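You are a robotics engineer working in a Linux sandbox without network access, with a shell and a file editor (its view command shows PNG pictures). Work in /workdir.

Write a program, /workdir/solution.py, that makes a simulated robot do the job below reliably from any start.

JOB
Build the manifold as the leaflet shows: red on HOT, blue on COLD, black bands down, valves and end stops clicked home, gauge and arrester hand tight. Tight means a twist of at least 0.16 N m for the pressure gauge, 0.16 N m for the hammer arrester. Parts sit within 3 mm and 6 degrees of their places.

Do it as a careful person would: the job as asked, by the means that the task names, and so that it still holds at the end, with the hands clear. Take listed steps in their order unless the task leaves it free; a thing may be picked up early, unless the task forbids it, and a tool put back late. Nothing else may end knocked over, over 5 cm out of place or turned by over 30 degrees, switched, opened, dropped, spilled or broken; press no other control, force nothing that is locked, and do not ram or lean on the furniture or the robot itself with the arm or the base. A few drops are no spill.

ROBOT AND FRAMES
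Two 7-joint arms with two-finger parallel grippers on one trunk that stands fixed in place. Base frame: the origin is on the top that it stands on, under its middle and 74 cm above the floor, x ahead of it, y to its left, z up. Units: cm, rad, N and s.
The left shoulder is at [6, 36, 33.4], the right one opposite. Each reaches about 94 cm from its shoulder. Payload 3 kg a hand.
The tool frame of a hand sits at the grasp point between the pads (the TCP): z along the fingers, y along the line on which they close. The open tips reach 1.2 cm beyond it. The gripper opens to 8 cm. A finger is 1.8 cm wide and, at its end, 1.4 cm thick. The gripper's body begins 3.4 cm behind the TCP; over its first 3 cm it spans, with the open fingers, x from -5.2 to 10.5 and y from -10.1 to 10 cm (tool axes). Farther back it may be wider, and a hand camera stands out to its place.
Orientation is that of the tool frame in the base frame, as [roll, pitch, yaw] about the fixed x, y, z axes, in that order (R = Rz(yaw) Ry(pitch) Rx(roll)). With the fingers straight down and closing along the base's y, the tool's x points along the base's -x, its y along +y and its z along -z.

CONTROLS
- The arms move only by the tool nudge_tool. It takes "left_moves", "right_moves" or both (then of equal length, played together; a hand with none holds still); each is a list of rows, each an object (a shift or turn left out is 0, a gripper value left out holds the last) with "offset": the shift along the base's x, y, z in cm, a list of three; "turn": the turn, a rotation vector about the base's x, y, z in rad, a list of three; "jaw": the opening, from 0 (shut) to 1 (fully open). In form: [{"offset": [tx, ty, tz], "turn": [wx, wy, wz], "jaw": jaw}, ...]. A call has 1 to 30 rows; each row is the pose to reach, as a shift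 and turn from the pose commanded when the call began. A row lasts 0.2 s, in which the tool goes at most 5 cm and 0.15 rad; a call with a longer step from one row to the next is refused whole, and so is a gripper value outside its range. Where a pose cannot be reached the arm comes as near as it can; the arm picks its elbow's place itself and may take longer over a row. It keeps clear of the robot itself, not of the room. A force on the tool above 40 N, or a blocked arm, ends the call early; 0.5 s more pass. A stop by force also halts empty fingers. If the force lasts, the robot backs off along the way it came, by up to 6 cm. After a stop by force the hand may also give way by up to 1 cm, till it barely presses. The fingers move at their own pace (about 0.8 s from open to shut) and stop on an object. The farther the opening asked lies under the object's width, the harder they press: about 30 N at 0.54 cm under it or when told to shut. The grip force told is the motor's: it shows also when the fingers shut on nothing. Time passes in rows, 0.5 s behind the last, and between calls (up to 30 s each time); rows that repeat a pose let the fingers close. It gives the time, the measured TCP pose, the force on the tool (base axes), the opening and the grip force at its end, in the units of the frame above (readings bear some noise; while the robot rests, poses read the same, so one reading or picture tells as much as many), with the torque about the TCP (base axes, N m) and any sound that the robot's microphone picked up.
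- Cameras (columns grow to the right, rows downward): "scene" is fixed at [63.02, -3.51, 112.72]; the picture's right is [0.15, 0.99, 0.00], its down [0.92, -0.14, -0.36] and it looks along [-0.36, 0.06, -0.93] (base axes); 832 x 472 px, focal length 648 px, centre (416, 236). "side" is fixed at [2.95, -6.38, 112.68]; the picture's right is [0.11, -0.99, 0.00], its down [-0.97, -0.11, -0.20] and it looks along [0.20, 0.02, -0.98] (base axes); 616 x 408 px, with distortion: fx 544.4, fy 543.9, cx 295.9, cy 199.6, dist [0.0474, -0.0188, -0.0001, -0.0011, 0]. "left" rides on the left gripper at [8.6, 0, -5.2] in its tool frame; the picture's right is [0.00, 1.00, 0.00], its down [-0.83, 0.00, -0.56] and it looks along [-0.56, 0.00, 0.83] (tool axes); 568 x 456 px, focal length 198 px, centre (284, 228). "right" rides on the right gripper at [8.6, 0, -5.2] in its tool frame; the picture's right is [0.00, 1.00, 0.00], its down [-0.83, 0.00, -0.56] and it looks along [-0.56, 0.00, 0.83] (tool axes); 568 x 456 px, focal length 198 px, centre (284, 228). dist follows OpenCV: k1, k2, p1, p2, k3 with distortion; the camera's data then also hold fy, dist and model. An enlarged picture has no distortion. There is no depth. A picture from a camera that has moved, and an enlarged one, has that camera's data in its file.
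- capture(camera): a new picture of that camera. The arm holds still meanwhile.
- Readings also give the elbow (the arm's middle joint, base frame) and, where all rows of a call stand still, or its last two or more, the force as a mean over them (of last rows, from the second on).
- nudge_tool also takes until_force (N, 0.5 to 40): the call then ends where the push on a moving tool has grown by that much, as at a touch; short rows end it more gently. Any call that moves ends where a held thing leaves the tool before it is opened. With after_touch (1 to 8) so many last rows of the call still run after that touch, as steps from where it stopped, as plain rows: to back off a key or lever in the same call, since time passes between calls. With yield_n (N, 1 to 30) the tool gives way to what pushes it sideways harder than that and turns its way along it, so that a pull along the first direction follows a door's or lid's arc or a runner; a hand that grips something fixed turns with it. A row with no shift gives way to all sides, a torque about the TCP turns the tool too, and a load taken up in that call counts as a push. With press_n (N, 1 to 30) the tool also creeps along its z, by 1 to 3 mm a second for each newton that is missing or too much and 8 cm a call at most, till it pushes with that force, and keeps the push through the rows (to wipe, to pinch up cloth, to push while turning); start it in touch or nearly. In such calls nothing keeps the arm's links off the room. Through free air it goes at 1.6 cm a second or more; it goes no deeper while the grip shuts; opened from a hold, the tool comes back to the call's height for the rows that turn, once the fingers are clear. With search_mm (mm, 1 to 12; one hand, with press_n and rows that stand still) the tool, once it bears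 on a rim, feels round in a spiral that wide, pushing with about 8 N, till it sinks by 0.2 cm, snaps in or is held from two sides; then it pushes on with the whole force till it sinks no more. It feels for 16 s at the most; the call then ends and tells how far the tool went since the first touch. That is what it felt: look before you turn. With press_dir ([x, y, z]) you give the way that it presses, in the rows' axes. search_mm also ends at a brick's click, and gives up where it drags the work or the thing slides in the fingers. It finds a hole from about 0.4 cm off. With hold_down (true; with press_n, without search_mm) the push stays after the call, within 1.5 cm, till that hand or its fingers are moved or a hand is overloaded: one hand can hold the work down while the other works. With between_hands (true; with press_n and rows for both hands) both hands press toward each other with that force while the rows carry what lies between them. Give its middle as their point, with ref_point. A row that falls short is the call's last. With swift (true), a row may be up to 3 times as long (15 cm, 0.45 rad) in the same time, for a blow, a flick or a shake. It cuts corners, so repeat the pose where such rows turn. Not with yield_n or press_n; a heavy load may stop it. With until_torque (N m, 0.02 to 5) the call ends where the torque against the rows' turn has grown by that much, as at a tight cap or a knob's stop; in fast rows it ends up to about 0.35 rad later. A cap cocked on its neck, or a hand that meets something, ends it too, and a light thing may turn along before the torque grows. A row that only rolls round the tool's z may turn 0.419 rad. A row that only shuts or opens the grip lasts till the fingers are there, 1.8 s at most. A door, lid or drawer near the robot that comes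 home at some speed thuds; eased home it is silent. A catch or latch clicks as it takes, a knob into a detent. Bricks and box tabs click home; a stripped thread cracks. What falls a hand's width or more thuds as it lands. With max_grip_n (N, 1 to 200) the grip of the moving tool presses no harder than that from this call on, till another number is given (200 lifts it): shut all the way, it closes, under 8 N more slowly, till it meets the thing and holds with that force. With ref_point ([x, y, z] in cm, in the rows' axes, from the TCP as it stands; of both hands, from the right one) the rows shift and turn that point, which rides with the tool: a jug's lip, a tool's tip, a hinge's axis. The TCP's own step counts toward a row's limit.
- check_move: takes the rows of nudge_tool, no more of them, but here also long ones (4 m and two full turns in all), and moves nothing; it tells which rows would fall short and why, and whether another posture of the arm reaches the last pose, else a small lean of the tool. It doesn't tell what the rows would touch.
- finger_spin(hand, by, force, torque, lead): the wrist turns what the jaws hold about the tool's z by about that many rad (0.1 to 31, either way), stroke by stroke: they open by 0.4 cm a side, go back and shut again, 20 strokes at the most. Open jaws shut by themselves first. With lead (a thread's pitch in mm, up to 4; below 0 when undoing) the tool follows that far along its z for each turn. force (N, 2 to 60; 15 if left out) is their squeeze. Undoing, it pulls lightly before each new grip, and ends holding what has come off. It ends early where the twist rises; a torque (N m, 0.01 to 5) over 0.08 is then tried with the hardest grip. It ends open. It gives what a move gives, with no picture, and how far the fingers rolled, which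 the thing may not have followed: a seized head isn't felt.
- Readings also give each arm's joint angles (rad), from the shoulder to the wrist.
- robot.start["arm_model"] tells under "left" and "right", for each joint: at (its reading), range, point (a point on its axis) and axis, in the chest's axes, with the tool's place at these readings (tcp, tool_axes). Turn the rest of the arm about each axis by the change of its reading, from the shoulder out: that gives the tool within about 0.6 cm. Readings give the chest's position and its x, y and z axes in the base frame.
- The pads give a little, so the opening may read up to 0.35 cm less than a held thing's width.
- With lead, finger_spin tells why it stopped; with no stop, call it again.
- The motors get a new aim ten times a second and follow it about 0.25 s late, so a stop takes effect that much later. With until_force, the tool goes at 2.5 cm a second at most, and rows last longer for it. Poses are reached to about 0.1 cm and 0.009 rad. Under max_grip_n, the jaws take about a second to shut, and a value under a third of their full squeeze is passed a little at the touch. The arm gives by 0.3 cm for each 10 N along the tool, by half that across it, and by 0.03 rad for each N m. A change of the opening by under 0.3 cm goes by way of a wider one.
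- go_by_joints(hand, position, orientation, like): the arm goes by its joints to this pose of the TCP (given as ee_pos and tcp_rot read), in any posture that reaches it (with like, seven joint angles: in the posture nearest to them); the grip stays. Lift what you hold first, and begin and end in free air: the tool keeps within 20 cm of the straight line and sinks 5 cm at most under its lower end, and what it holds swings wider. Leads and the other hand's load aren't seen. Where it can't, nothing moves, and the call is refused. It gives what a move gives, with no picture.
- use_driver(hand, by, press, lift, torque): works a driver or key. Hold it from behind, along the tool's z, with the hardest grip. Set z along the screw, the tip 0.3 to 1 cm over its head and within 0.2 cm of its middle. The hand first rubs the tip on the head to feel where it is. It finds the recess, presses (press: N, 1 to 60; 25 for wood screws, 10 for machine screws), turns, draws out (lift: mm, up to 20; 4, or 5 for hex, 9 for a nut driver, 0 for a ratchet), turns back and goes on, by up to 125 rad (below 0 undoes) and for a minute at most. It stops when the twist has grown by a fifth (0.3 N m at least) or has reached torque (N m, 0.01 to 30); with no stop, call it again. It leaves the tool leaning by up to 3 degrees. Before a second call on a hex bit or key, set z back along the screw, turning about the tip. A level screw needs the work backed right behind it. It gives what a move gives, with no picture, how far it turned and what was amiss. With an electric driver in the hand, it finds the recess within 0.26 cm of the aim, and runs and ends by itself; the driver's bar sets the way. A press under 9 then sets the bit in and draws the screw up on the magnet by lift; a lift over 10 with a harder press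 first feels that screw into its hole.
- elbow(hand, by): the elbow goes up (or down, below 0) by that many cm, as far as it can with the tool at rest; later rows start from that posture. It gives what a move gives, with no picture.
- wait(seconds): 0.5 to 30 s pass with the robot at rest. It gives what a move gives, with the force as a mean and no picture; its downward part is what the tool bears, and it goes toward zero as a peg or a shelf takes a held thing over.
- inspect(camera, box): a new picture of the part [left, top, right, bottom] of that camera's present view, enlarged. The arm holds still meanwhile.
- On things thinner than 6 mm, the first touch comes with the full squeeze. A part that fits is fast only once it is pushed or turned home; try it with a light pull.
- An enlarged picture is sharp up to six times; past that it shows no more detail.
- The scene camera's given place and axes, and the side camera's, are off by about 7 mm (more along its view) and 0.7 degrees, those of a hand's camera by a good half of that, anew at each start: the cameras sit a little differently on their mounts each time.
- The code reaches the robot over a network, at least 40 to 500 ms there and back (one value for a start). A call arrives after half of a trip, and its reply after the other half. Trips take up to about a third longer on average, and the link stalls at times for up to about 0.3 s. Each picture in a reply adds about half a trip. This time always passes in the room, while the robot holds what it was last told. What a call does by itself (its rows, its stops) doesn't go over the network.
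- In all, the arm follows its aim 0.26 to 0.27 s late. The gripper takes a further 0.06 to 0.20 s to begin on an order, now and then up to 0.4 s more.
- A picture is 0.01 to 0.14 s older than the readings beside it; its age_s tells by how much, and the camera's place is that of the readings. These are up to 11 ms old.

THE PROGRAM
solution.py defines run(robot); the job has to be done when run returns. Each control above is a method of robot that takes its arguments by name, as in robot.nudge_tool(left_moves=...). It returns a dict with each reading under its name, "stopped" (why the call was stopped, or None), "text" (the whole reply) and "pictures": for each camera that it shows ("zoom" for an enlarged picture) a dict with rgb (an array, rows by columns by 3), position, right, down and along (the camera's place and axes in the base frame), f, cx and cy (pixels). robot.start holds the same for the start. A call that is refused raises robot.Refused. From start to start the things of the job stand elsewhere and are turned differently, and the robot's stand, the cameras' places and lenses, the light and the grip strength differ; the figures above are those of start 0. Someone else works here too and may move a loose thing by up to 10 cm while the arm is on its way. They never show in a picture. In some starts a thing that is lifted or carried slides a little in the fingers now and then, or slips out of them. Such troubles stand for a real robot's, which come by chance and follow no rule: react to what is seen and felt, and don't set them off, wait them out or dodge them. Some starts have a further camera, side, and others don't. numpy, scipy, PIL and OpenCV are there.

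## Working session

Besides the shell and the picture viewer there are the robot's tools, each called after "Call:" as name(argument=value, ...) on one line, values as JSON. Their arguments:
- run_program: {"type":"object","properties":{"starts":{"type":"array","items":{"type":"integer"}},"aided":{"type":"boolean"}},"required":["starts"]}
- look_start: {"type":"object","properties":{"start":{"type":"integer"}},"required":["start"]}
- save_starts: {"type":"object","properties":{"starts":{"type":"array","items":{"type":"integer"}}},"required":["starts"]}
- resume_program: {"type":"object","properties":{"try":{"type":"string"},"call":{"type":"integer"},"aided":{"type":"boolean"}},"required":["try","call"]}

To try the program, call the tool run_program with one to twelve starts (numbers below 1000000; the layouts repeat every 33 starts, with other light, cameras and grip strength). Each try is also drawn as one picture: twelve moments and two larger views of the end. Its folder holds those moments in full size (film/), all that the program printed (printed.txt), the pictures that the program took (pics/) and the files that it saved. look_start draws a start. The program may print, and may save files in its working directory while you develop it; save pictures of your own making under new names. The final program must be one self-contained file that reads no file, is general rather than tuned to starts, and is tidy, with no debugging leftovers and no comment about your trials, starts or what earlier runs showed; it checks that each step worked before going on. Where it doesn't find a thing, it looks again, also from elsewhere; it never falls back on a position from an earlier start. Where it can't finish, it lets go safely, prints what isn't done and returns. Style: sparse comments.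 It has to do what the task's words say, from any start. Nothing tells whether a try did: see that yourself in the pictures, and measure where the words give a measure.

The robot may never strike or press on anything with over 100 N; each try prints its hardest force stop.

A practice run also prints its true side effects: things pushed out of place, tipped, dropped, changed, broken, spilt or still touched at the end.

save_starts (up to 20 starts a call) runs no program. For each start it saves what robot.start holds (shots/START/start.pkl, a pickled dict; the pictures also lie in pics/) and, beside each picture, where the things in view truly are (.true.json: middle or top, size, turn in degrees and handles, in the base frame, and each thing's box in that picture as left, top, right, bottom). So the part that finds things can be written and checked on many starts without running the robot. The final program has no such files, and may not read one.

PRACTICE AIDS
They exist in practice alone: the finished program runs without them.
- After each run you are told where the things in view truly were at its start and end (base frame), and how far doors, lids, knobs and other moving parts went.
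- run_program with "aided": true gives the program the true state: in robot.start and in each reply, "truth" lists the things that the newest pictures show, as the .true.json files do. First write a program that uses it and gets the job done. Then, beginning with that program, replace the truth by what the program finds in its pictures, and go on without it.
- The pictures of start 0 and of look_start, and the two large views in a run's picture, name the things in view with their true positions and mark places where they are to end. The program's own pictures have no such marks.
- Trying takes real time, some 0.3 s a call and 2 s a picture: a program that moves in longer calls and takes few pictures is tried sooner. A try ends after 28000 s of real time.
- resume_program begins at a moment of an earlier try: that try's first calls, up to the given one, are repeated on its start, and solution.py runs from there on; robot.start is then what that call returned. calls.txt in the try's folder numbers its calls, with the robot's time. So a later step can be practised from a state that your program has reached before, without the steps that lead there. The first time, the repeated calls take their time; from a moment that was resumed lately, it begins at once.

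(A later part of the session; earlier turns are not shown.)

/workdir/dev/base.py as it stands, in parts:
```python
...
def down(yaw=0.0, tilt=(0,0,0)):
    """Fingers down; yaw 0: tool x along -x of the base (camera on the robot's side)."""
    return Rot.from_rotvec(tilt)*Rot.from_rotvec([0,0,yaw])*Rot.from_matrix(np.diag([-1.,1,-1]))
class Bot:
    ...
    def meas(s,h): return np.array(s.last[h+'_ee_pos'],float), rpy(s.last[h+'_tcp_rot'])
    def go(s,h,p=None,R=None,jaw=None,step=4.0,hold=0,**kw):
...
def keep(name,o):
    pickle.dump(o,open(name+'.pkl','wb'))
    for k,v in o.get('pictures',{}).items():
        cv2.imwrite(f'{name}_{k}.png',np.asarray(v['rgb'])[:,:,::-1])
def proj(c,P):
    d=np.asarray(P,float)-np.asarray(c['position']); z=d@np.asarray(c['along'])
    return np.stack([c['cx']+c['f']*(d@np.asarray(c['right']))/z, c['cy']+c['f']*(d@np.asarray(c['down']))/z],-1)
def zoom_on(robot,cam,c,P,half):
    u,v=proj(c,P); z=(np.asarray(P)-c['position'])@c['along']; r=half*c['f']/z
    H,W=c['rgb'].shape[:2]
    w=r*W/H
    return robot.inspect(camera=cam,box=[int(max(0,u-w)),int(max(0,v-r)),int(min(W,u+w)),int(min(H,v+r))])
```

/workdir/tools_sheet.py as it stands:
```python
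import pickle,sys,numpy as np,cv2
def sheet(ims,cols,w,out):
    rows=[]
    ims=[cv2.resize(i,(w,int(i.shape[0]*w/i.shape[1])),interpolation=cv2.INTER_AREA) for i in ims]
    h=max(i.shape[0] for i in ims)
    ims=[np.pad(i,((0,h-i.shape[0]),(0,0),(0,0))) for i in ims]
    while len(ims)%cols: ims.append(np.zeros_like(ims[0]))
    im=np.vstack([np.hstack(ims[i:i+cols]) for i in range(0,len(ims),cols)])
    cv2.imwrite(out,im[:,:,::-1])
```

Call:
run_program(starts=[2], aided=true)

```text
start 2: the program ran to its end; ended at 28 s after 32 calls; force stops 0; side effects: none; picture: runs/005_start2/film.png
truly, at the start (base frame, cm): red riser pipe middle [50.0, -34.5, 4.8], turned -90.0 degrees; blue riser pipe middle [50.0, -27.5, 4.8], turned -90.0 degrees; blue riser pipe middle [50.0, -20.5, 4.8], turned -90.0 degrees; red riser pipe middle [42.5, -34.5, 4.8], turned -90.0 degrees; blue riser pipe middle [42.5, -27.5, 4.8], turned -90.0 degrees; red riser pipe middle [42.5, -20.5, 4.8], turned -90.0 degrees; red stop valve middle [27.1, 40.2, 3.9], turned -124.0 degrees; blue stop valve middle [28.5, 32.0, 3.9], turned -90.0 degrees; blue stop valve middle [28.5, 25.0, 3.9], turned -90.0 degrees; red stop valve middle [35.7, 40.7, 3.9], turned -156.0 degrees; blue stop valve middle [36.0, 32.0, 3.9], turned -90.0 degrees; red stop valve middle [36.0, 25.0, 3.9], turned -90.0 degrees; push-fit end stop middle [27.5, -20.5, 2.2], turned -90.0 degrees; push-fit end stop middle [31.6, -27.9, 2.2], turned -84.0 degrees; push-fit end stop middle [24.2, -33.6, 2.2], turned 24.0 degrees; push-fit end stop middle [36.9, -16.9, 2.2], turned 152.0 degrees
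truly, at the end (base frame, cm): red riser pipe middle [50.0, -34.5, 4.8], turned -90.0 degrees; blue riser pipe middle [50.0, -27.5, 4.8], turned -90.0 degrees; blue riser pipe middle [50.0, -20.5, 4.8], turned -90.0 degrees; red riser pipe middle [42.5, -34.5, 4.8], turned -90.0 degrees; blue riser pipe middle [42.5, -27.5, 4.8], turned -90.0 degrees; red riser pipe middle [42.5, -20.5, 4.8], turned -90.0 degrees; red stop valve middle [27.1, 40.2, 3.9], turned -124.0 degrees; blue stop valve middle [28.5, 32.0, 3.9], turned -90.0 degrees; blue stop valve middle [28.5, 25.0, 3.9], turned -90.0 degrees; red stop valve middle [35.7, 40.7, 3.9], turned -156.0 degrees; blue stop valve middle [36.0, 32.0, 3.9], turned -90.0 degrees; red stop valve middle [36.0, 25.0, 3.9], turned -90.0 degrees; push-fit end stop middle [27.5, -20.5, 2.2], turned -90.0 degrees; push-fit end stop middle [31.6, -27.9, 2.2], turned -84.0 degrees; push-fit end stop middle [24.2, -33.6, 2.2], turned 24.0 degrees; push-fit end stop middle [36.9, -16.9, 2.2], turned 152.0 degrees
v [33, 28, 14] [33.01, 27.84, 14.07] [3.141, 0.0, -3.141]
g [38, 32, 17] [33.35, 28.16, 14.18] [-3.141, 0.04, -3.141]
w [27, 30, 14] [25.64, 25.03, 17.09] [3.142, -0.224, -3.136]
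h [36, 5, 14] [34.5, 0.18, 17.21] [3.141, -0.424, -3.141]
e [33, -25, 14] [36.56, -30.64, 19.92] [-3.136, 0.29, -3.141]
```

```bash
cd /workdir; cat > sh.py <<'E'
import sys,cv2,numpy as np
from tools_sheet import sheet
out,cols,w=sys.argv[1],int(sys.argv[2]),int(sys.argv[3])
ims=[]
for f in sys.argv[4:]:
    im=cv2.imread(f)[:,:,::-1].copy(); cv2.putText(im,f.split('/')[-1][:-4],(5,20),0,0.6,(255,255,0),2); ims.append(im)
sheet(ims,cols,w,out)
E
R=runs/005_start2; python3 sh.py v/a.png 3 568 $R/v_left.png $R/v0_zoom.png $R/v1_zoom.png $R/w0_zoom.png $R/g0_zoom.png $R/g1_zoom.png $R/f0_zoom.png $R/f1_zoom.png $R/h_left.png; cat $R/calls.txt | head -12
```

```text
1 2.2 s nudge_tool
2 5.4 s nudge_tool
3 5.6 s capture
4 5.9 s inspect
5 6.2 s inspect
6 6.4 s inspect
7 7.5 s nudge_tool
8 7.6 s capture
9 7.9 s inspect
10 8.1 s inspect
11 9.7 s nudge_tool
12 10.9 s nudge_tool
```

View /workdir/v/a.png

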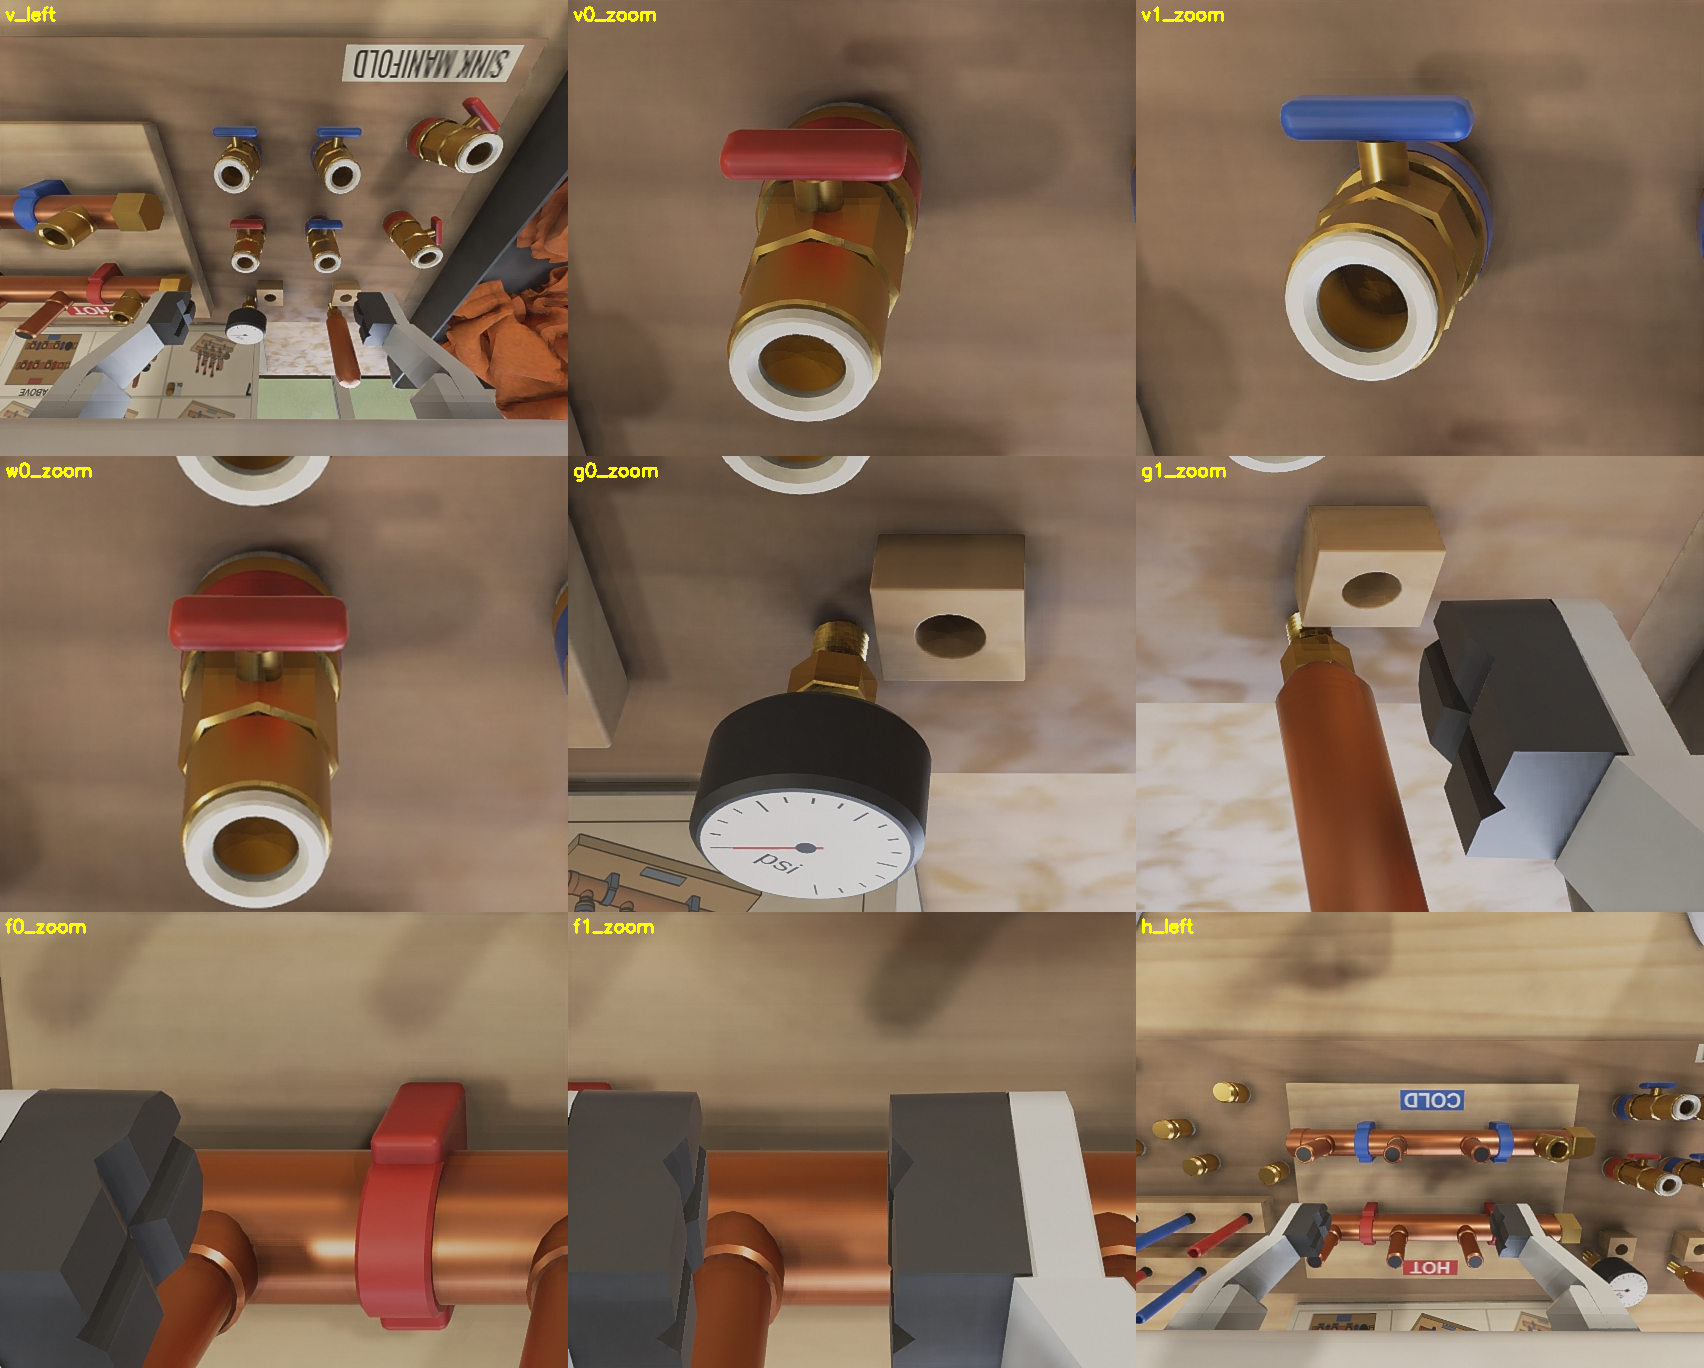

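```bash
cd /workdir; cat dev/base.py - > solution.py <<'E'
def run(robot):
    b=Bot(robot)
    def short(o): return ' | '.join(l for l in o['text'].split('\n') if not l.startswith(('chest','right_','clock')))
    b.go('left',[45,30,30])
    o=b.go('left',[33,28,14],down(0),hold=3); print(short(o)); print(o.keys())
    rows=[{'offset':[1*i,0.8*i,0.6*i],'turn':[0,-0.1*i,0]} for i in range(1,6)]
    o=robot.check_move(left_moves=rows); print(o)
    o=robot.nudge_tool(left_moves=rows); print(short(o)); print({k:v for k,v in o.items() if k not in('text','truth')})
    b.p['left'],b.R['left']=b.meas('left')
    o=b.go('left',[33,28,14],down(0),hold=3); print(short(o))
    o=robot.check_move(left_moves=[{'offset':[-9.5,11,0]}]); print(o)
    o=robot.check_move(left_moves=[{'offset':[-9.5,11,-8]}]); print(o)
    try:
        o=robot.go_by_joints(hand='left',position=[23.5,39,14],orientation=[3.1416,0,3.1416]); print(short(o))
        o=robot.capture(camera='scene'); keep('a',o)
        o=robot.capture(camera='side'); keep('a2',o)
        o=robot.check_move(left_moves=[{'offset':[0,0,-8]}]); print(o)
    except robot.Refused as e: print('REF',e)
E
```

```text
(no output)
```

Call:
run_program(starts=[1])

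```text
start 1: the program ran to its end; ended at 12 s after 8 calls; force stops 0; side effects: none; picture: runs/006_start1/film.png
truly, at the start (base frame, cm): red riser pipe middle [45.0, -34.5, 4.8], turned -90.0 degrees; blue riser pipe middle [45.0, -27.5, 4.8], turned -90.0 degrees; blue riser pipe middle [45.0, -20.5, 4.8], turned -90.0 degrees; red riser pipe middle [37.5, -34.5, 4.8], turned -90.0 degrees; blue riser pipe middle [37.5, -27.5, 4.8], turned -90.0 degrees; red riser pipe middle [37.5, -20.5, 4.8], turned -90.0 degrees; red stop valve middle [23.5, 39.0, 3.9], turned -90.0 degrees; blue stop valve middle [23.5, 32.0, 3.9], turned -90.0 degrees; blue stop valve middle [23.5, 25.0, 3.9], turned -90.0 degrees; red stop valve middle [35.9, 39.1, 3.9], turned -34.0 degrees; blue stop valve middle [32.4, 32.0, 3.9], turned -69.0 degrees; red stop valve middle [33.8, 26.2, 3.9], turned 97.0 degrees; push-fit end stop middle [18.3, -21.4, 2.2], turned 159.0 degrees; push-fit end stop middle [22.5, -27.5, 2.2], turned -90.0 degrees; push-fit end stop middle [4.1, -19.1, 1.3], turned 39.0 degrees; push-fit end stop middle [48.4, -18.2, 2.2], turned -23.0 degrees
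truly, at the end (base frame, cm): red riser pipe middle [45.0, -34.5, 4.8], turned -90.0 degrees; blue riser pipe middle [45.0, -27.5, 4.8], turned -90.0 degrees; blue riser pipe middle [45.0, -20.5, 4.8], turned -90.0 degrees; red riser pipe middle [37.5, -34.5, 4.8], turned -90.0 degrees; blue riser pipe middle [37.5, -27.5, 4.8], turned -90.0 degrees; red riser pipe middle [37.5, -20.5, 4.8], turned -90.0 degrees; red stop valve middle [23.5, 39.0, 3.9], turned -90.0 degrees; blue stop valve middle [23.5, 32.0, 3.9], turned -90.0 degrees; blue stop valve middle [23.5, 25.0, 3.9], turned -90.0 degrees; red stop valve middle [35.9, 39.1, 3.9], turned -34.0 degrees; blue stop valve middle [32.4, 32.0, 3.9], turned -69.0 degrees; red stop valve middle [33.8, 26.2, 3.9], turned 97.0 degrees; push-fit end stop middle [18.3, -21.4, 2.2], turned 159.0 degrees; push-fit end stop middle [22.5, -27.5, 2.2], turned -90.0 degrees; push-fit end stop middle [4.1, -19.1, 1.3], turned 39.0 degrees; push-fit end stop middle [48.4, -18.2, 2.2], turned -23.0 degrees
 -1.047]
{'stopped': None, 'clock': 8.8, 'left_ee_pos': [33.48, 28.32, 14.31], 'left_tcp_rot': [-3.141, 0.044, -3.14], 'left_contact_force': [-0.7, -0.1, 0.5], 'left_moment': [0.01, 0.03, 0.02], 'left_width': 8.01, 'left_grasp_force': 0.2, 'left_joint angles': [1.047, -0.649, -1.08, 3.032, -1.018, 0.679, 0.941], 'left_elbow': [4.42, 53.59, 60.9], 'left hand out of reach, approached as far as the arm can': "row 1 (row 1: the arm would meet the robot's body; short by 0.8 cm and 0.052 rad)", 'right_ee_pos': [45.37, -49.53, 30.69], 'right_tcp_rot': [3.141, 0.0, 3.142], 'right_contact_force': [0.4, -0.4, 0.3], 'right_moment': [-0.02, -0.05, 0.01], 'right_width': 7.99, 'right_grasp_force': 0.1, 'right_joint angles': [-0.342, -0.368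, 0.01, 2.527, 0.005, 0.983, -0.335], 'right_elbow': [2.57, -34.89, 65.96], "left joints allow a turn about the tool's z of": [0.0, -1.047], 'chest position': [-0.01, -0.01, 33.4], 'chest axes': [[1.0, 0.0, 0.0], [0.0, 1.0, 0.0], [0.0, 0.0, 1.0]], 'pictures': {}}
left_ee_pos: [33.49, 28.32, 14.32] | left_tcp_rot: [-3.141, 0.044, -3.141] | left_contact_force: [-1.3, -0.5, 0.6] | left_mean force: [-0.13, 0.02, 0.22] | left_moment: [-0.02, 0.03, -0.02] | left_width: 8.01 | left_grasp_force: 0.1 | left_joint angles: [1.047, -0.649, -1.08, 3.032, -1.018, 0.681, 0.941] | left_elbow: [4.42, 53.59, 60.9] | left joints allow a turn about the tool's z of: [0.0, -1.047]
{'stopped': None, 'text': "left hand would fall short: row 1 (row 1: the arm would meet the robot's body; short by 14.6 cm and 0.0 rad; no clear posture reaches the last pose from here; it does with the tool turned by [-0.262, 0.0, -0.017] rad about the base axes)", 'left hand would fall short': "row 1 (row 1: the arm would meet the robot's body; short by 14.6 cm and 0.0 rad; no clear posture reaches the last pose from here; it does with the tool turned by [-0.262, 0.0, -0.017] rad about the base axes)", 'pictures': {}}
{'stopped': None, 'text': "left hand would fall short: row 1 (row 1: the arm would meet the robot's body; short by 16.6 cm and 0.0 rad; no clear posture reaches the last pose from here; it does with the tool turned by [-0.367, 0.367, -0.017] rad about the base axes)", 'left hand would fall short': "row 1 (row 1: the arm would meet the robot's body; short by 16.6 cm and 0.0 rad; no clear posture reaches the last pose from here; it does with the tool turned by [-0.367, 0.367, -0.017] rad about the base axes)", 'pictures': {}}
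REF it found no way there; nothing moved
```

```bash
cd /workdir; cut -c1-900 runs/006_start1/printed.txt | head -4
```

```text
left_ee_pos: [33.08, 27.9, 14.01] | left_tcp_rot: [3.142, 0.0, 3.141] | left_contact_force: [1.0, 0.0, -0.7] | left_mean force: [-0.17, 0.01, -0.22] | left_moment: [0.01, -0.01, 0.03] | left_width: 8.01 | left_grasp_force: 0.0 | left_joint angles: [1.019, -0.579, -1.005, 3.032, -0.878, 0.644, 0.866] | left_elbow: [4.69, 51.16, 62.29] | left joints allow a turn about the tool's z of: [0.698, -1.222]
dict_keys(['stopped', 'text', 'clock', 'left_ee_pos', 'left_tcp_rot', 'left_contact_force', 'left_mean force', 'left_moment', 'left_width', 'left_grasp_force', 'left_joint angles', 'left_elbow', 'right_ee_pos', 'right_tcp_rot', 'right_contact_force', 'right_mean force', 'right_moment', 'right_width', 'right_grasp_force', 'right_joint angles', 'right_elbow', "left joints allow a turn about the tool's z of", 'chest position', 'chest axes', 'pictures'])
{'stopped': None, 'text': "left hand would fall short: row 1, 2, 3, 4, 5 (row 1: the arm would meet the robot's body; short by 0.8 cm and 0.052 rad; another posture of the arm reaches the last pose)", 'left hand would fall short': "row 1, 2, 3, 4, 5 (row 1: the arm would meet the robot's body; short by 0.8 cm and 0.052 rad; another posture of the arm reaches the last pose)", 'pictures': {}}
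left_ee_pos: [33.48, 28.32, 14.31] | left_tcp_rot: [-3.141, 0.044, -3.14] | left_contact_force: [-0.7, -0.1, 0.5] | left_moment: [0.01, 0.03, 0.02] | left_width: 8.01 | left_grasp_force: 0.2 | left_joint angles: [1.047, -0.649, -1.08, 3.032, -1.018, 0.679, 0.941] | left_elbow: [4.42, 53.59, 60.9] | left hand out of reach, approached as far as the arm can: row 1 (row 1: the arm would meet the robot's body; short by 0.8 cm and 0.052 rad) | left joints allow a turn about the tool's z of: [0.0, -1.047]
```

```bash
cd /workdir
cat dev/base.py - > solution.py <<'E'
def run(robot):
    b=Bot(robot)
    def look(h,name,p,R,targets=()):
        b.go(h,p,R,hold=3)
        print(name,p,b.last[h+'_ee_pos'],b.last[h+'_tcp_rot'],[v for k,v in b.last.items() if 'reach' in k])
        o=robot.capture(camera=h); o['pose']=b.meas(h); keep(name,o); c=o['pictures'][h]
        for i,(P,half) in enumerate(targets):
            keep(f'{name}_{i}',zoom_on(robot,h,c,P,half))
    T=[([42.5,10,6],4),([33.5,10,6],4),([42.5,3,6],4),([33.5,-3,6],4)]
    b.go('left',[45,15,30])
    for h,sg in(('left',1),('right',-1)):
        b.go(h,[45,0,30])
        look(h,h[0]+'0',[46,0,18],down(0),T)
        look(h,h[0]+'1',[38,8,18],down(1.57),T if sg>0 else [])
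        look(h,h[0]+'2',[43,0,22],down(0))
        look(h,h[0]+'3',[38,-8,18],down(-1.57),T if sg>0 else [])
        look(h,h[0]+'4',[40,0,16],down(0,(0,0.4,0)))
        look(h,h[0]+'5',[36,0,16],down(0,(0,-0.3,0)),T if sg>0 else [])
        b.go(h,[45,0,30],down(0))
        b.go(h,[48,36*sg,32],down(0))
E
```

```text
(no output)
```

Call:
run_program(starts=[2])

```text
start 2: the program crashed; ended at 22 s after 19 calls; force stops 0; side effects: none; picture: runs/007_start2/film.png
truly, at the start (base frame, cm): red riser pipe middle [50.0, -34.5, 4.8], turned -90.0 degrees; blue riser pipe middle [50.0, -27.5, 4.8], turned -90.0 degrees; blue riser pipe middle [50.0, -20.5, 4.8], turned -90.0 degrees; red riser pipe middle [42.5, -34.5, 4.8], turned -90.0 degrees; blue riser pipe middle [42.5, -27.5, 4.8], turned -90.0 degrees; red riser pipe middle [42.5, -20.5, 4.8], turned -90.0 degrees; red stop valve middle [27.1, 40.2, 3.9], turned -124.0 degrees; blue stop valve middle [28.5, 32.0, 3.9], turned -90.0 degrees; blue stop valve middle [28.5, 25.0, 3.9], turned -90.0 degrees; red stop valve middle [35.7, 40.7, 3.9], turned -156.0 degrees; blue stop valve middle [36.0, 32.0, 3.9], turned -90.0 degrees; red stop valve middle [36.0, 25.0, 3.9], turned -90.0 degrees; push-fit end stop middle [27.5, -20.5, 2.2], turned -90.0 degrees; push-fit end stop middle [31.6, -27.9, 2.2], turned -84.0 degrees; push-fit end stop middle [24.2, -33.6, 2.2], turned 24.0 degrees; push-fit end stop middle [36.9, -16.9, 2.2], turned 152.0 degrees
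truly, at the end (base frame, cm): red riser pipe middle [50.0, -34.5, 4.8], turned -90.0 degrees; blue riser pipe middle [50.0, -27.5, 4.8], turned -90.0 degrees; blue riser pipe middle [50.0, -20.5, 4.8], turned -90.0 degrees; red riser pipe middle [42.5, -34.5, 4.8], turned -90.0 degrees; blue riser pipe middle [42.5, -27.5, 4.8], turned -90.0 degrees; red riser pipe middle [42.5, -20.5, 4.8], turned -90.0 degrees; red stop valve middle [27.1, 40.2, 3.9], turned -124.0 degrees; blue stop valve middle [28.5, 32.0, 3.9], turned -90.0 degrees; blue stop valve middle [28.5, 25.0, 3.9], turned -90.0 degrees; red stop valve middle [35.7, 40.7, 3.9], turned -156.0 degrees; blue stop valve middle [36.0, 32.0, 3.9], turned -90.0 degrees; red stop valve middle [36.0, 25.0, 3.9], turned -90.0 degrees; push-fit end stop middle [27.5, -20.5, 2.2], turned -90.0 degrees; push-fit end stop middle [31.6, -27.9, 2.2], turned -84.0 degrees; push-fit end stop middle [24.2, -33.6, 2.2], turned 24.0 degrees; push-fit end stop middle [36.9, -16.9, 2.2], turned 152.0 degrees
l0 [46, 0, 18] [46.19, -0.06, 17.97] [-3.141, 0.0, -3.141] []
l1 [38, 8, 18] [38.09, 7.95, 17.96] [-3.142, -0.002, -1.574] []
l2 [43, 0, 22] [42.92, 0.05, 22.18] [3.14, -0.003, 3.142] []
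l3 [38, -8, 18] [38.03, -8.0, 17.99] [3.142, -0.003, 1.571] []
Traceback (most recent call last):
  File "solution.py", line 60, in run
    look(h,h[0]+'3',[38,-8,18],down(-1.57),T if sg>0 else [])
    ~~~~^^^^^^^^^^^^^^^^^^^^^^^^^^^^^^^^^^^^^^^^^^^^^^^^^^^^^
  File "solution.py", line 52, in look
    keep(f'{name}_{i}',zoom_on(robot,h,c,P,half))
                       ~~~~~~~^^^^^^^^^^^^^^^^^^
  File "solution.py", line 44, in zoom_on
    return robot.inspect(camera=cam,box=[int(max(0,u-w)),int(max(0,v-r)),int(min(W,u+w)),int(min(H,v+r))])
           ~~~~~~~~~~~~~^^^^^^^^^^^^^^^^^^^^^^^^^^^^^^^^^^^^^^^^^^^^^^^^^^^^^^^^^^^^^^^^^^^^^^^^^^^^^^^^^^
Refused: -67 is not a number from 0 to 456
```

```bash
cd /workdir; python3 - <<'E'
for f in('dev/base.py','solution.py'):
    s=open(f).read()
    s=s.replace("    w=r*W/H\n","    w=r*W/H\n    u=np.clip(u,w,W-w); v=np.clip(v,r,H-r)\n")
    open(f,'w').write(s)
E
```

```text
(no output)
```

Call:
run_program(starts=[2], aided=true)

```text
start 2: the program ran to its end; ended at 66 s after 51 calls; force stops 0; side effects: none; picture: runs/008_start2/film.png
truly, at the start (base frame, cm): red riser pipe middle [50.0, -34.5, 4.8], turned -90.0 degrees; blue riser pipe middle [50.0, -27.5, 4.8], turned -90.0 degrees; blue riser pipe middle [50.0, -20.5, 4.8], turned -90.0 degrees; red riser pipe middle [42.5, -34.5, 4.8], turned -90.0 degrees; blue riser pipe middle [42.5, -27.5, 4.8], turned -90.0 degrees; red riser pipe middle [42.5, -20.5, 4.8], turned -90.0 degrees; red stop valve middle [27.1, 40.2, 3.9], turned -124.0 degrees; blue stop valve middle [28.5, 32.0, 3.9], turned -90.0 degrees; blue stop valve middle [28.5, 25.0, 3.9], turned -90.0 degrees; red stop valve middle [35.7, 40.7, 3.9], turned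 -156.0 degrees; blue stop valve middle [36.0, 32.0, 3.9], turned -90.0 degrees; red stop valve middle [36.0, 25.0, 3.9], turned -90.0 degrees; push-fit end stop middle [27.5, -20.5, 2.2], turned -90.0 degrees; push-fit end stop middle [31.6, -27.9, 2.2], turned -84.0 degrees; push-fit end stop middle [24.2, -33.6, 2.2], turned 24.0 degrees; push-fit end stop middle [36.9, -16.9, 2.2], turned 152.0 degrees
truly, at the end (base frame, cm): red riser pipe middle [50.0, -34.5, 4.8], turned -90.0 degrees; blue riser pipe middle [50.0, -27.5, 4.8], turned -90.0 degrees; blue riser pipe middle [50.0, -20.5, 4.8], turned -90.0 degrees; red riser pipe middle [42.5, -34.5, 4.8], turned -90.0 degrees; blue riser pipe middle [42.5, -27.5, 4.8], turned -90.0 degrees; red riser pipe middle [42.5, -20.5, 4.8], turned -90.0 degrees; red stop valve middle [27.1, 40.2, 3.9], turned -124.0 degrees; blue stop valve middle [28.5, 32.0, 3.9], turned -90.0 degrees; blue stop valve middle [28.5, 25.0, 3.9], turned -90.0 degrees; red stop valve middle [35.7, 40.7, 3.9], turned -156.0 degrees; blue stop valve middle [36.0, 32.0, 3.9], turned -90.0 degrees; red stop valve middle [36.0, 25.0, 3.9], turned -90.0 degrees; push-fit end stop middle [27.5, -20.5, 2.2], turned -90.0 degrees; push-fit end stop middle [31.6, -27.9, 2.2], turned -84.0 degrees; push-fit end stop middle [24.2, -33.6, 2.2], turned 24.0 degrees; push-fit end stop middle [36.9, -16.9, 2.2], turned 152.0 degrees
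l0 [46, 0, 18] [46.2, -0.07, 18.0] [-3.141, 0.0, 3.141] []
l1 [38, 8, 18] [38.08, 7.89, 17.97] [3.14, 0.0, -1.575] []
l2 [43, 0, 22] [42.9, 0.07, 22.21] [3.138, -0.002, -3.14] []
l3 [38, -8, 18] [38.1, -7.99, 18.01] [3.14, -0.002, 1.576] []
l4 [40, 0, 16] [39.99, -0.08, 15.96] [3.138, -0.401, 3.14] []
l5 [36, 0, 16] [35.99, 0.04, 15.97] [-3.14, 0.297, 3.138] []
r0 [46, 0, 18] [45.88, -0.23, 17.95] [-3.141, 0.0, -3.142] []
r1 [38, 8, 18] [37.99, 8.01, 17.88] [3.141, 0.0, -1.573] []
r2 [43, 0, 22] [42.92, -0.06, 22.02] [3.142, 0.0, -3.138] []
r3 [38, -8, 18] [38.03, -8.06, 17.92] [-3.142, 0.003, 1.578] []
r4 [40, 0, 16] [40.01, -0.13, 15.92] [-3.141, -0.396, -3.142] []
r5 [36, 0, 16] [36.05, -0.09, 16.04] [-3.14, 0.3, -3.142] []
```

```bash
cd /workdir; R=runs/008_start2; python3 sh.py v/a.png 3 568 $R/l0_left.png $R/l1_left.png $R/r3_right.png $R/l0_0_zoom.png $R/l0_2_zoom.png $R/l5_0_zoom.png $R/l5_2_zoom.png $R/l1_1_zoom.png runs/005_start2/e0_zoom.png
```

```text
(no output)
```

View /workdir/v/a.png

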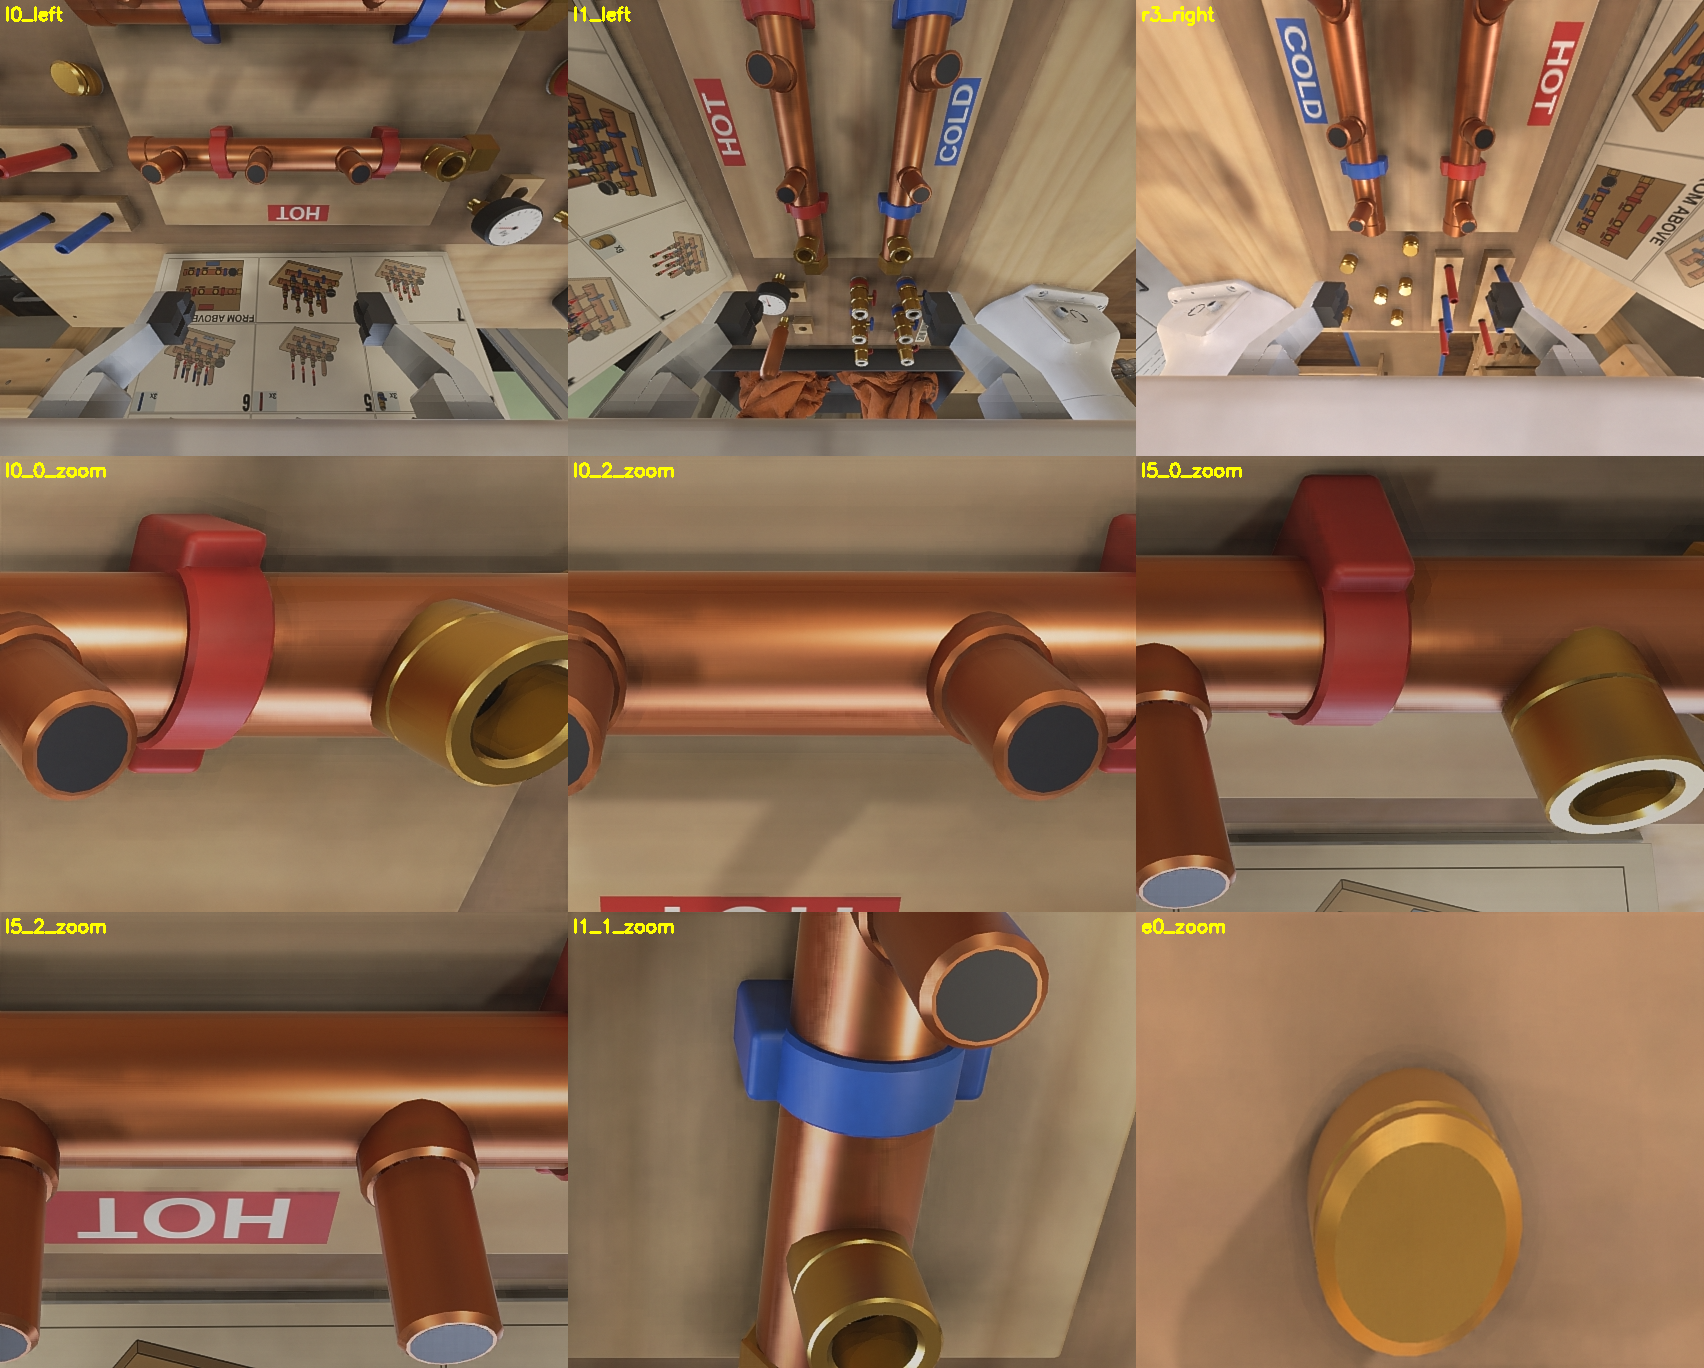

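```bash
cd /workdir; cat > dev/geo1.py <<'E'
import pickle,numpy as np,cv2,sys
sys.path.insert(0,'dev')
from base import *
from scipy.optimize import least_squares
from scipy import ndimage as ndi
R='runs/008_start2/'
def load(n):
    o=pickle.load(open(R+n+'.pkl','rb')); c=list(o['pictures'].values())[0]; c['pose']=o.get('pose'); return c
def rays(c,uv):
    uv=np.atleast_2d(uv); d=np.outer((uv[:,0]-c['cx'])/c['f'],c['right'])+np.outer((uv[:,1]-c['cy'])/c['f'],c['down'])+c['along']; return d
def onplane(c,uv,z):
    d=rays(c,uv); return c['position']+d*((z-c['position'][2])/d[:,2])[:,None]
if __name__=='__main__':
  for h in 'lr':
    for i in range(6):
        c=load(f'{h}{i}'); p,Rt=c['pose']
        print(h,i,np.round(Rt.inv().apply(c['position']-p),2),np.round(Rt.inv().apply(c['along']),4),np.round(Rt.inv().apply(c['right']),4))
        im=c['rgb'].astype(float); g=im.max(2); sat=(g-im.min(2))/(g+1)
        lab,n=ndi.label((g<110)&(sat<0.3))
        for k in range(1,n+1):
            yy,xx=np.nonzero(lab==k)
            if 40<len(yy)<900:
                P=onplane(c,np.c_[xx,yy]+0.5,9.0); m=P.mean(0); sd=P.std(0)
                if 30<m[0]<50 and abs(m[1])<14 and 0.2<sd[0]<0.35 and 0.2<sd[1]<0.35: print('   ',np.round(m,2),np.round(sd,2),np.round([xx.mean(),yy.mean()],1))
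E
python3 dev/geo1.py
```

```text
l 0 [ 8.49 -0.03 -5.12] [-0.563   0.001   0.8265] [ 3.e-04  1.e+00 -1.e-03]
    [42.58 -9.73  9.  ] [0.29 0.28 0.  ] [150.8 173.5]
    [42.6  -2.12  9.  ] [0.29 0.29 0.  ] [255.6 173.7]
    [42.63  5.52  9.  ] [0.29 0.29 0.  ] [360.4 174.1]
l 1 [ 8.65 -0.16 -5.15] [-5.632e-01 -7.000e-04  8.262e-01] [3.0e-04 1.0e+00 1.1e-03]
    [36.01 -3.75  9.  ] [0.27 0.31 0.  ] [326.8  19.9]
    [43.31 -1.85  9.  ] [0.31 0.31 0.  ] [191.8  69. ]
    [32.85 -1.83  9.  ] [0.3  0.31 0.  ] [379.4  68.5]
    [43.35  5.79  9.  ] [0.29 0.29 0.  ] [217.5 194.9]
    [32.87  5.82  9.  ] [0.27 0.27 0.  ] [352.7 194.7]
l 2 [ 8.49 -0.03 -5.18] [-5.625e-01  2.000e-04  8.268e-01] [ 2.e-04  1.e+00 -1.e-04]
    [32.48 -9.51  9.  ] [0.29 0.27 0.  ] [148.7  59.8]
    [32.48 -2.05  9.  ] [0.29 0.28 0.  ] [253.8  60.2]
    [32.5   5.43  9.  ] [0.29 0.28 0.  ] [358.3  60.9]
    [34.51  6.39  9.  ] [0.22 0.34 0.  ] [365.2  94.7]
    [42.74 -9.57  9.  ] [0.25 0.26 0.  ] [187.  193.3]
    [42.77 -2.09  9.  ] [0.26 0.27 0.  ] [261.8 193.5]
    [42.81  5.42  9.  ] [0.27 0.28 0.  ] [336.4 193.9]
l 3 [ 8.62  0.11 -5.16] [-5.619e-01  3.000e-04  8.272e-01] [-4.e-04  1.e+00 -6.e-04]
    [31.88 -1.4   9.  ] [0.29 0.29 0.  ] [185.9 130.3]
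    [42.32 -1.43  9.  ] [0.28 0.29 0.  ] [346.8 131.6]
    [35.33 -2.93  9.  ] [0.3  0.26 0.  ] [241.9 155. ]
    [31.86 -9.02  9.  ] [0.29 0.27 0.  ] [209.6 227.7]
    [42.33 -9.07  9.  ] [0.28 0.26 0.  ] [330.6 228.5]
l 4 [ 8.47 -0.02 -5.23] [-0.5625 -0.0009  0.8268] [-0.0015  1.      0.    ]
    [32.58 -9.76  9.  ] [0.28 0.29 0.  ] [150.4 165.6]
    [32.61 -2.14  9.  ] [0.28 0.28 0.  ] [255.  165.5]
    [32.63  5.49  9.  ] [0.29 0.29 0.  ] [359.4 165.4]
    [43.09 -2.18  9.  ] [0.28 0.29 0.  ] [258.6 296.6]
l 5 [ 8.53 -0.   -5.14] [-5.620e-01 -3.000e-04  8.272e-01] [-9.e-04  1.e+00 -3.e-04]
    [ 33.26 -10.12   9.  ] [0.31 0.3  0.  ] [105.6 175.7]
    [33.29 -2.22  9.  ] [0.31 0.32 0.  ] [243.9 175.6]
    [33.33  5.71  9.  ] [0.33 0.33 0.  ] [383.  175.8]
    [ 44.25 -10.11   9.  ] [0.3  0.27 0.  ] [182.8 266.7]
    [44.23 -2.24  9.  ] [0.31 0.33 0.  ] [261.3 266.4]
r 0 [ 8.6   0.06 -5.13] [-0.5628  0.001   0.8266] [ 5.e-04  1.e+00 -1.e-03]
    [42.74 -8.47  9.  ] [0.24 0.24 0.  ] [171.4 181.5]
    [42.76 -1.49  9.  ] [0.25 0.26 0.  ] [265.5 181.8]
    [42.8   5.51  9.  ] [0.25 0.26 0.  ] [359.7 182.2]
r 1 [ 8.57 -0.03 -5.13] [-0.5628 -0.0012  0.8266] [1.0e-04 1.0e+00 1.6e-03]
    [42.38 -0.98  9.  ] [0.26 0.27 0.  ] [207.3  83.7]
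    [32.81 -0.96  9.  ] [0.25 0.27 0.  ] [374.5  83.7]
    [42.41  6.    9.  ] [0.24 0.24 0.  ] [226.7 195.6]
    [32.81  6.02  9.  ] [0.22 0.22 0.  ] [351.2 195.7]
    [35.59  6.07  9.  ] [0.22 0.26 0.  ] [315.1 196.3]
r 2 [ 8.61  0.06 -5.11] [-0.5637  0.      0.826 ] [-1.e-03  1.e+00 -6.e-04]
    [33.07 -8.43  9.  ] [0.21 0.22 0.  ] [166.7  70.9]
    [33.18 -1.47  9.  ] [0.25 0.24 0.  ] [263.5  73.2]
    [33.21  5.51  9.  ] [0.25 0.23 0.  ] [359.9  73.9]
    [42.75 -8.5   9.  ] [0.22 0.22 0.  ] [198.  194.6]
    [42.78 -1.5   9.  ] [0.21 0.23 0.  ] [268.4 195.1]
    [42.81  5.49  9.  ] [0.23 0.25 0.  ] [338.6 195.5]
r 3 [ 8.7   0.04 -5.13] [-0.5621 -0.0011  0.8271] [-1.8e-03  1.0e+00  1.0e-04]
    [32.66 -1.82  9.  ] [0.25 0.26 0.  ] [201.2 137.2]
    [42.24 -1.84  9.  ] [0.24 0.25 0.  ] [347.7 138.5]
    [32.62 -8.81  9.  ] [0.23 0.23 0.  ] [219.6 226. ]
    [42.21 -8.85  9.  ] [0.23 0.22 0.  ] [332.  226.9]
r 4 [ 8.6   0.08 -5.12] [-5.622e-01  5.000e-04  8.269e-01] [ 0.e+00  1.e+00 -6.e-04]
    [32.77 -8.41  9.  ] [0.24 0.23 0.  ] [168.3 169.2]
    [32.79 -1.47  9.  ] [0.24 0.23 0.  ] [263.8 169.4]
    [32.82  5.45  9.  ] [0.22 0.23 0.  ] [359.1 169.7]
    [42.32 -1.51  9.  ] [0.24 0.25 0.  ] [265.7 289.7]
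r 5 [ 8.63  0.08 -5.14] [-0.5628 -0.0011  0.8266] [-7.e-04  1.e+00  9.e-04]
    [33.48 -8.63  9.  ] [0.26 0.26 0.  ] [135.3 177.9]
    [33.52 -1.52  9.  ] [0.27 0.28 0.  ] [257.8 178.4]
    [33.55  5.6   9.  ] [0.28 0.28 0.  ] [380.4 178.8]
```

```bash
cd /workdir; cat > dev/geo2.py <<'E'
import sys; sys.path.insert(0,'dev')
from geo1 import *
np.set_printoptions(precision=3,suppress=True,linewidth=150)
S0=np.array([[x,y,8.5] for x in(33,43) for y in(-9,-2,5.5)])
obs=[]
for h in 'lr':
    for i in range(6):
        c=load(f'{h}{i}')
        im=c['rgb'].astype(float); g=im.max(2); sat=(g-im.min(2))/(g+1)
        lab,n=ndi.label((g<125)&(sat<0.3))
        for k in range(1,n+1):
            yy,xx=np.nonzero(lab==k)
            if 40<len(yy)<900:
                P=onplane(c,np.c_[xx,yy]+0.5,9.0); m=P.mean(0); sd=P.std(0)
                j=np.argmin(np.linalg.norm(S0[:,:2]-m[:2],axis=1))
                if np.linalg.norm(S0[j,:2]-m[:2])<1.8 and 0.2<sd[0]<0.35 and 0.2<sd[1]<0.35 and abs(sd[0]-sd[1])<.03:
                    obs.append((h,c,j,np.array([xx.mean(),yy.mean()])+0.5))
def cam(c,x):
    A=np.array([c['right'],c['down'],c['along']]).T
    A2=A@Rot.from_rotvec(x[3:6]).as_matrix()
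    return dict(position=c['position']+A@x[:3],right=A2[:,0],down=A2[:,1],along=A2[:,2],f=c['f']*(1+x[6]),cx=c['cx'],cy=c['cy'])
for wf in(1e4,1e-3):
    def res(x):
        S=x[14:].reshape(-1,3); r=[]
        for h,c,j,uv in obs: r.append(proj(cam(c,x[:7] if h=='l' else x[7:14]),S[j])-uv)
        return np.r_[np.ravel(r),wf*x[6],wf*x[13]]
    o=least_squares(res,np.r_[np.zeros(14),S0.ravel()],loss='soft_l1',f_scale=0.3)
    print(o.x[:7],o.x[7:14]); print(o.x[14:].reshape(-1,3)); print(len(obs),np.sqrt(np.mean(o.fun**2)),np.median(abs(o.fun)))
print(o.fun[:-2].reshape(-1,2).T.round(1))
E
python3 dev/geo2.py
cat dev/base.py - > solution.py <<'E'
def run(robot):
    b=Bot(robot)
    def show(o): print(o['clock'],o['left_ee_pos'],o['left_tcp_rot'],o['left_contact_force'],o.get('left_mean force'),o['left_moment'],o['left_joint angles'])
    for p,R in(([45,15,30],down(0)),([46,0,18],down(0)),([46.3,0,18],down(0)),([46.35,0,18],down(0)),([46.4,0,18],down(0)),([46.4,0,18],down(0.5))):
        o=b.go('left',p,R); print('to',p); show(o)
        for i in range(3):
            c=robot.capture(camera='left')['pictures']['left']; A=np.array([c['right'],c['down'],c['along']])
            M=np.array([[0,1,0],[-.563,0,-.8265*1],[0,0,0]])
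            print('    cam',c['position'],c['along'],c['right'],c['age_s'])
            show(robot.wait(seconds=0.5))
E
```

```text
[ 0.516  0.074  0.421  0.005 -0.001 -0.004 -0.   ] [-0.008  0.215 -0.951  0.001  0.003 -0.004  0.   ]
[[32.825 -8.482  9.857]
 [32.817 -1.475  9.859]
 [32.812  5.526  9.868]
 [42.423 -8.444  9.889]
 [42.41  -1.463  9.885]
 [42.372  5.491  9.998]]
49 0.7048374666886441 0.1743465863768563
[ 0.502  0.049  0.576  0.002 -0.    -0.004 -0.015] [-0.018  0.228 -1.065  0.001  0.004 -0.004  0.008]
[[32.834 -8.485  9.863]
 [32.821 -1.479  9.861]
 [32.809  5.522  9.876]
 [42.412 -8.42   9.947]
 [42.35  -1.444 10.058]
 [42.376  5.5   10.   ]]
49 0.6788396231683639 0.15356678966325887
[[-0.1 -0.1  0.3  0.3  0.3  0.4  0.1  0.  -0.1 -0.2  0.7  0.1 -0.4 -0.7 -0.8 -0.2 -0.7  0.3  0.2  0.2  0.3 -0.3 -0.2  0.1 -0.2 -0.   0.1 -0.1 -0.5
  -0.2 -0.7 -0.3 -0.1  0.1  0.1  0.   0.   0.   2.8  2.2  2.1  2.  -0.6 -0.3  0.  -0.1  1.1  0.2 -0.6]
 [-0.  -0.1  0.   0.9  0.8  0.9  0.7 -0.   0.1 -0.2 -0.1 -0.1 -0.2 -0.  -0.   0.1  0.1 -0.2 -0.3 -0.4 -0.1  0.   0.  -0.1 -0.   0.1  0.1  0.1 -2.4
  -2.3 -1.4 -1.5 -0.   0.1  0.2  0.  -0.1  0.   0.   0.4 -0.1 -0.2  0.2  0.2  0.2  0.7 -0.  -0.1  0.1]]
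```

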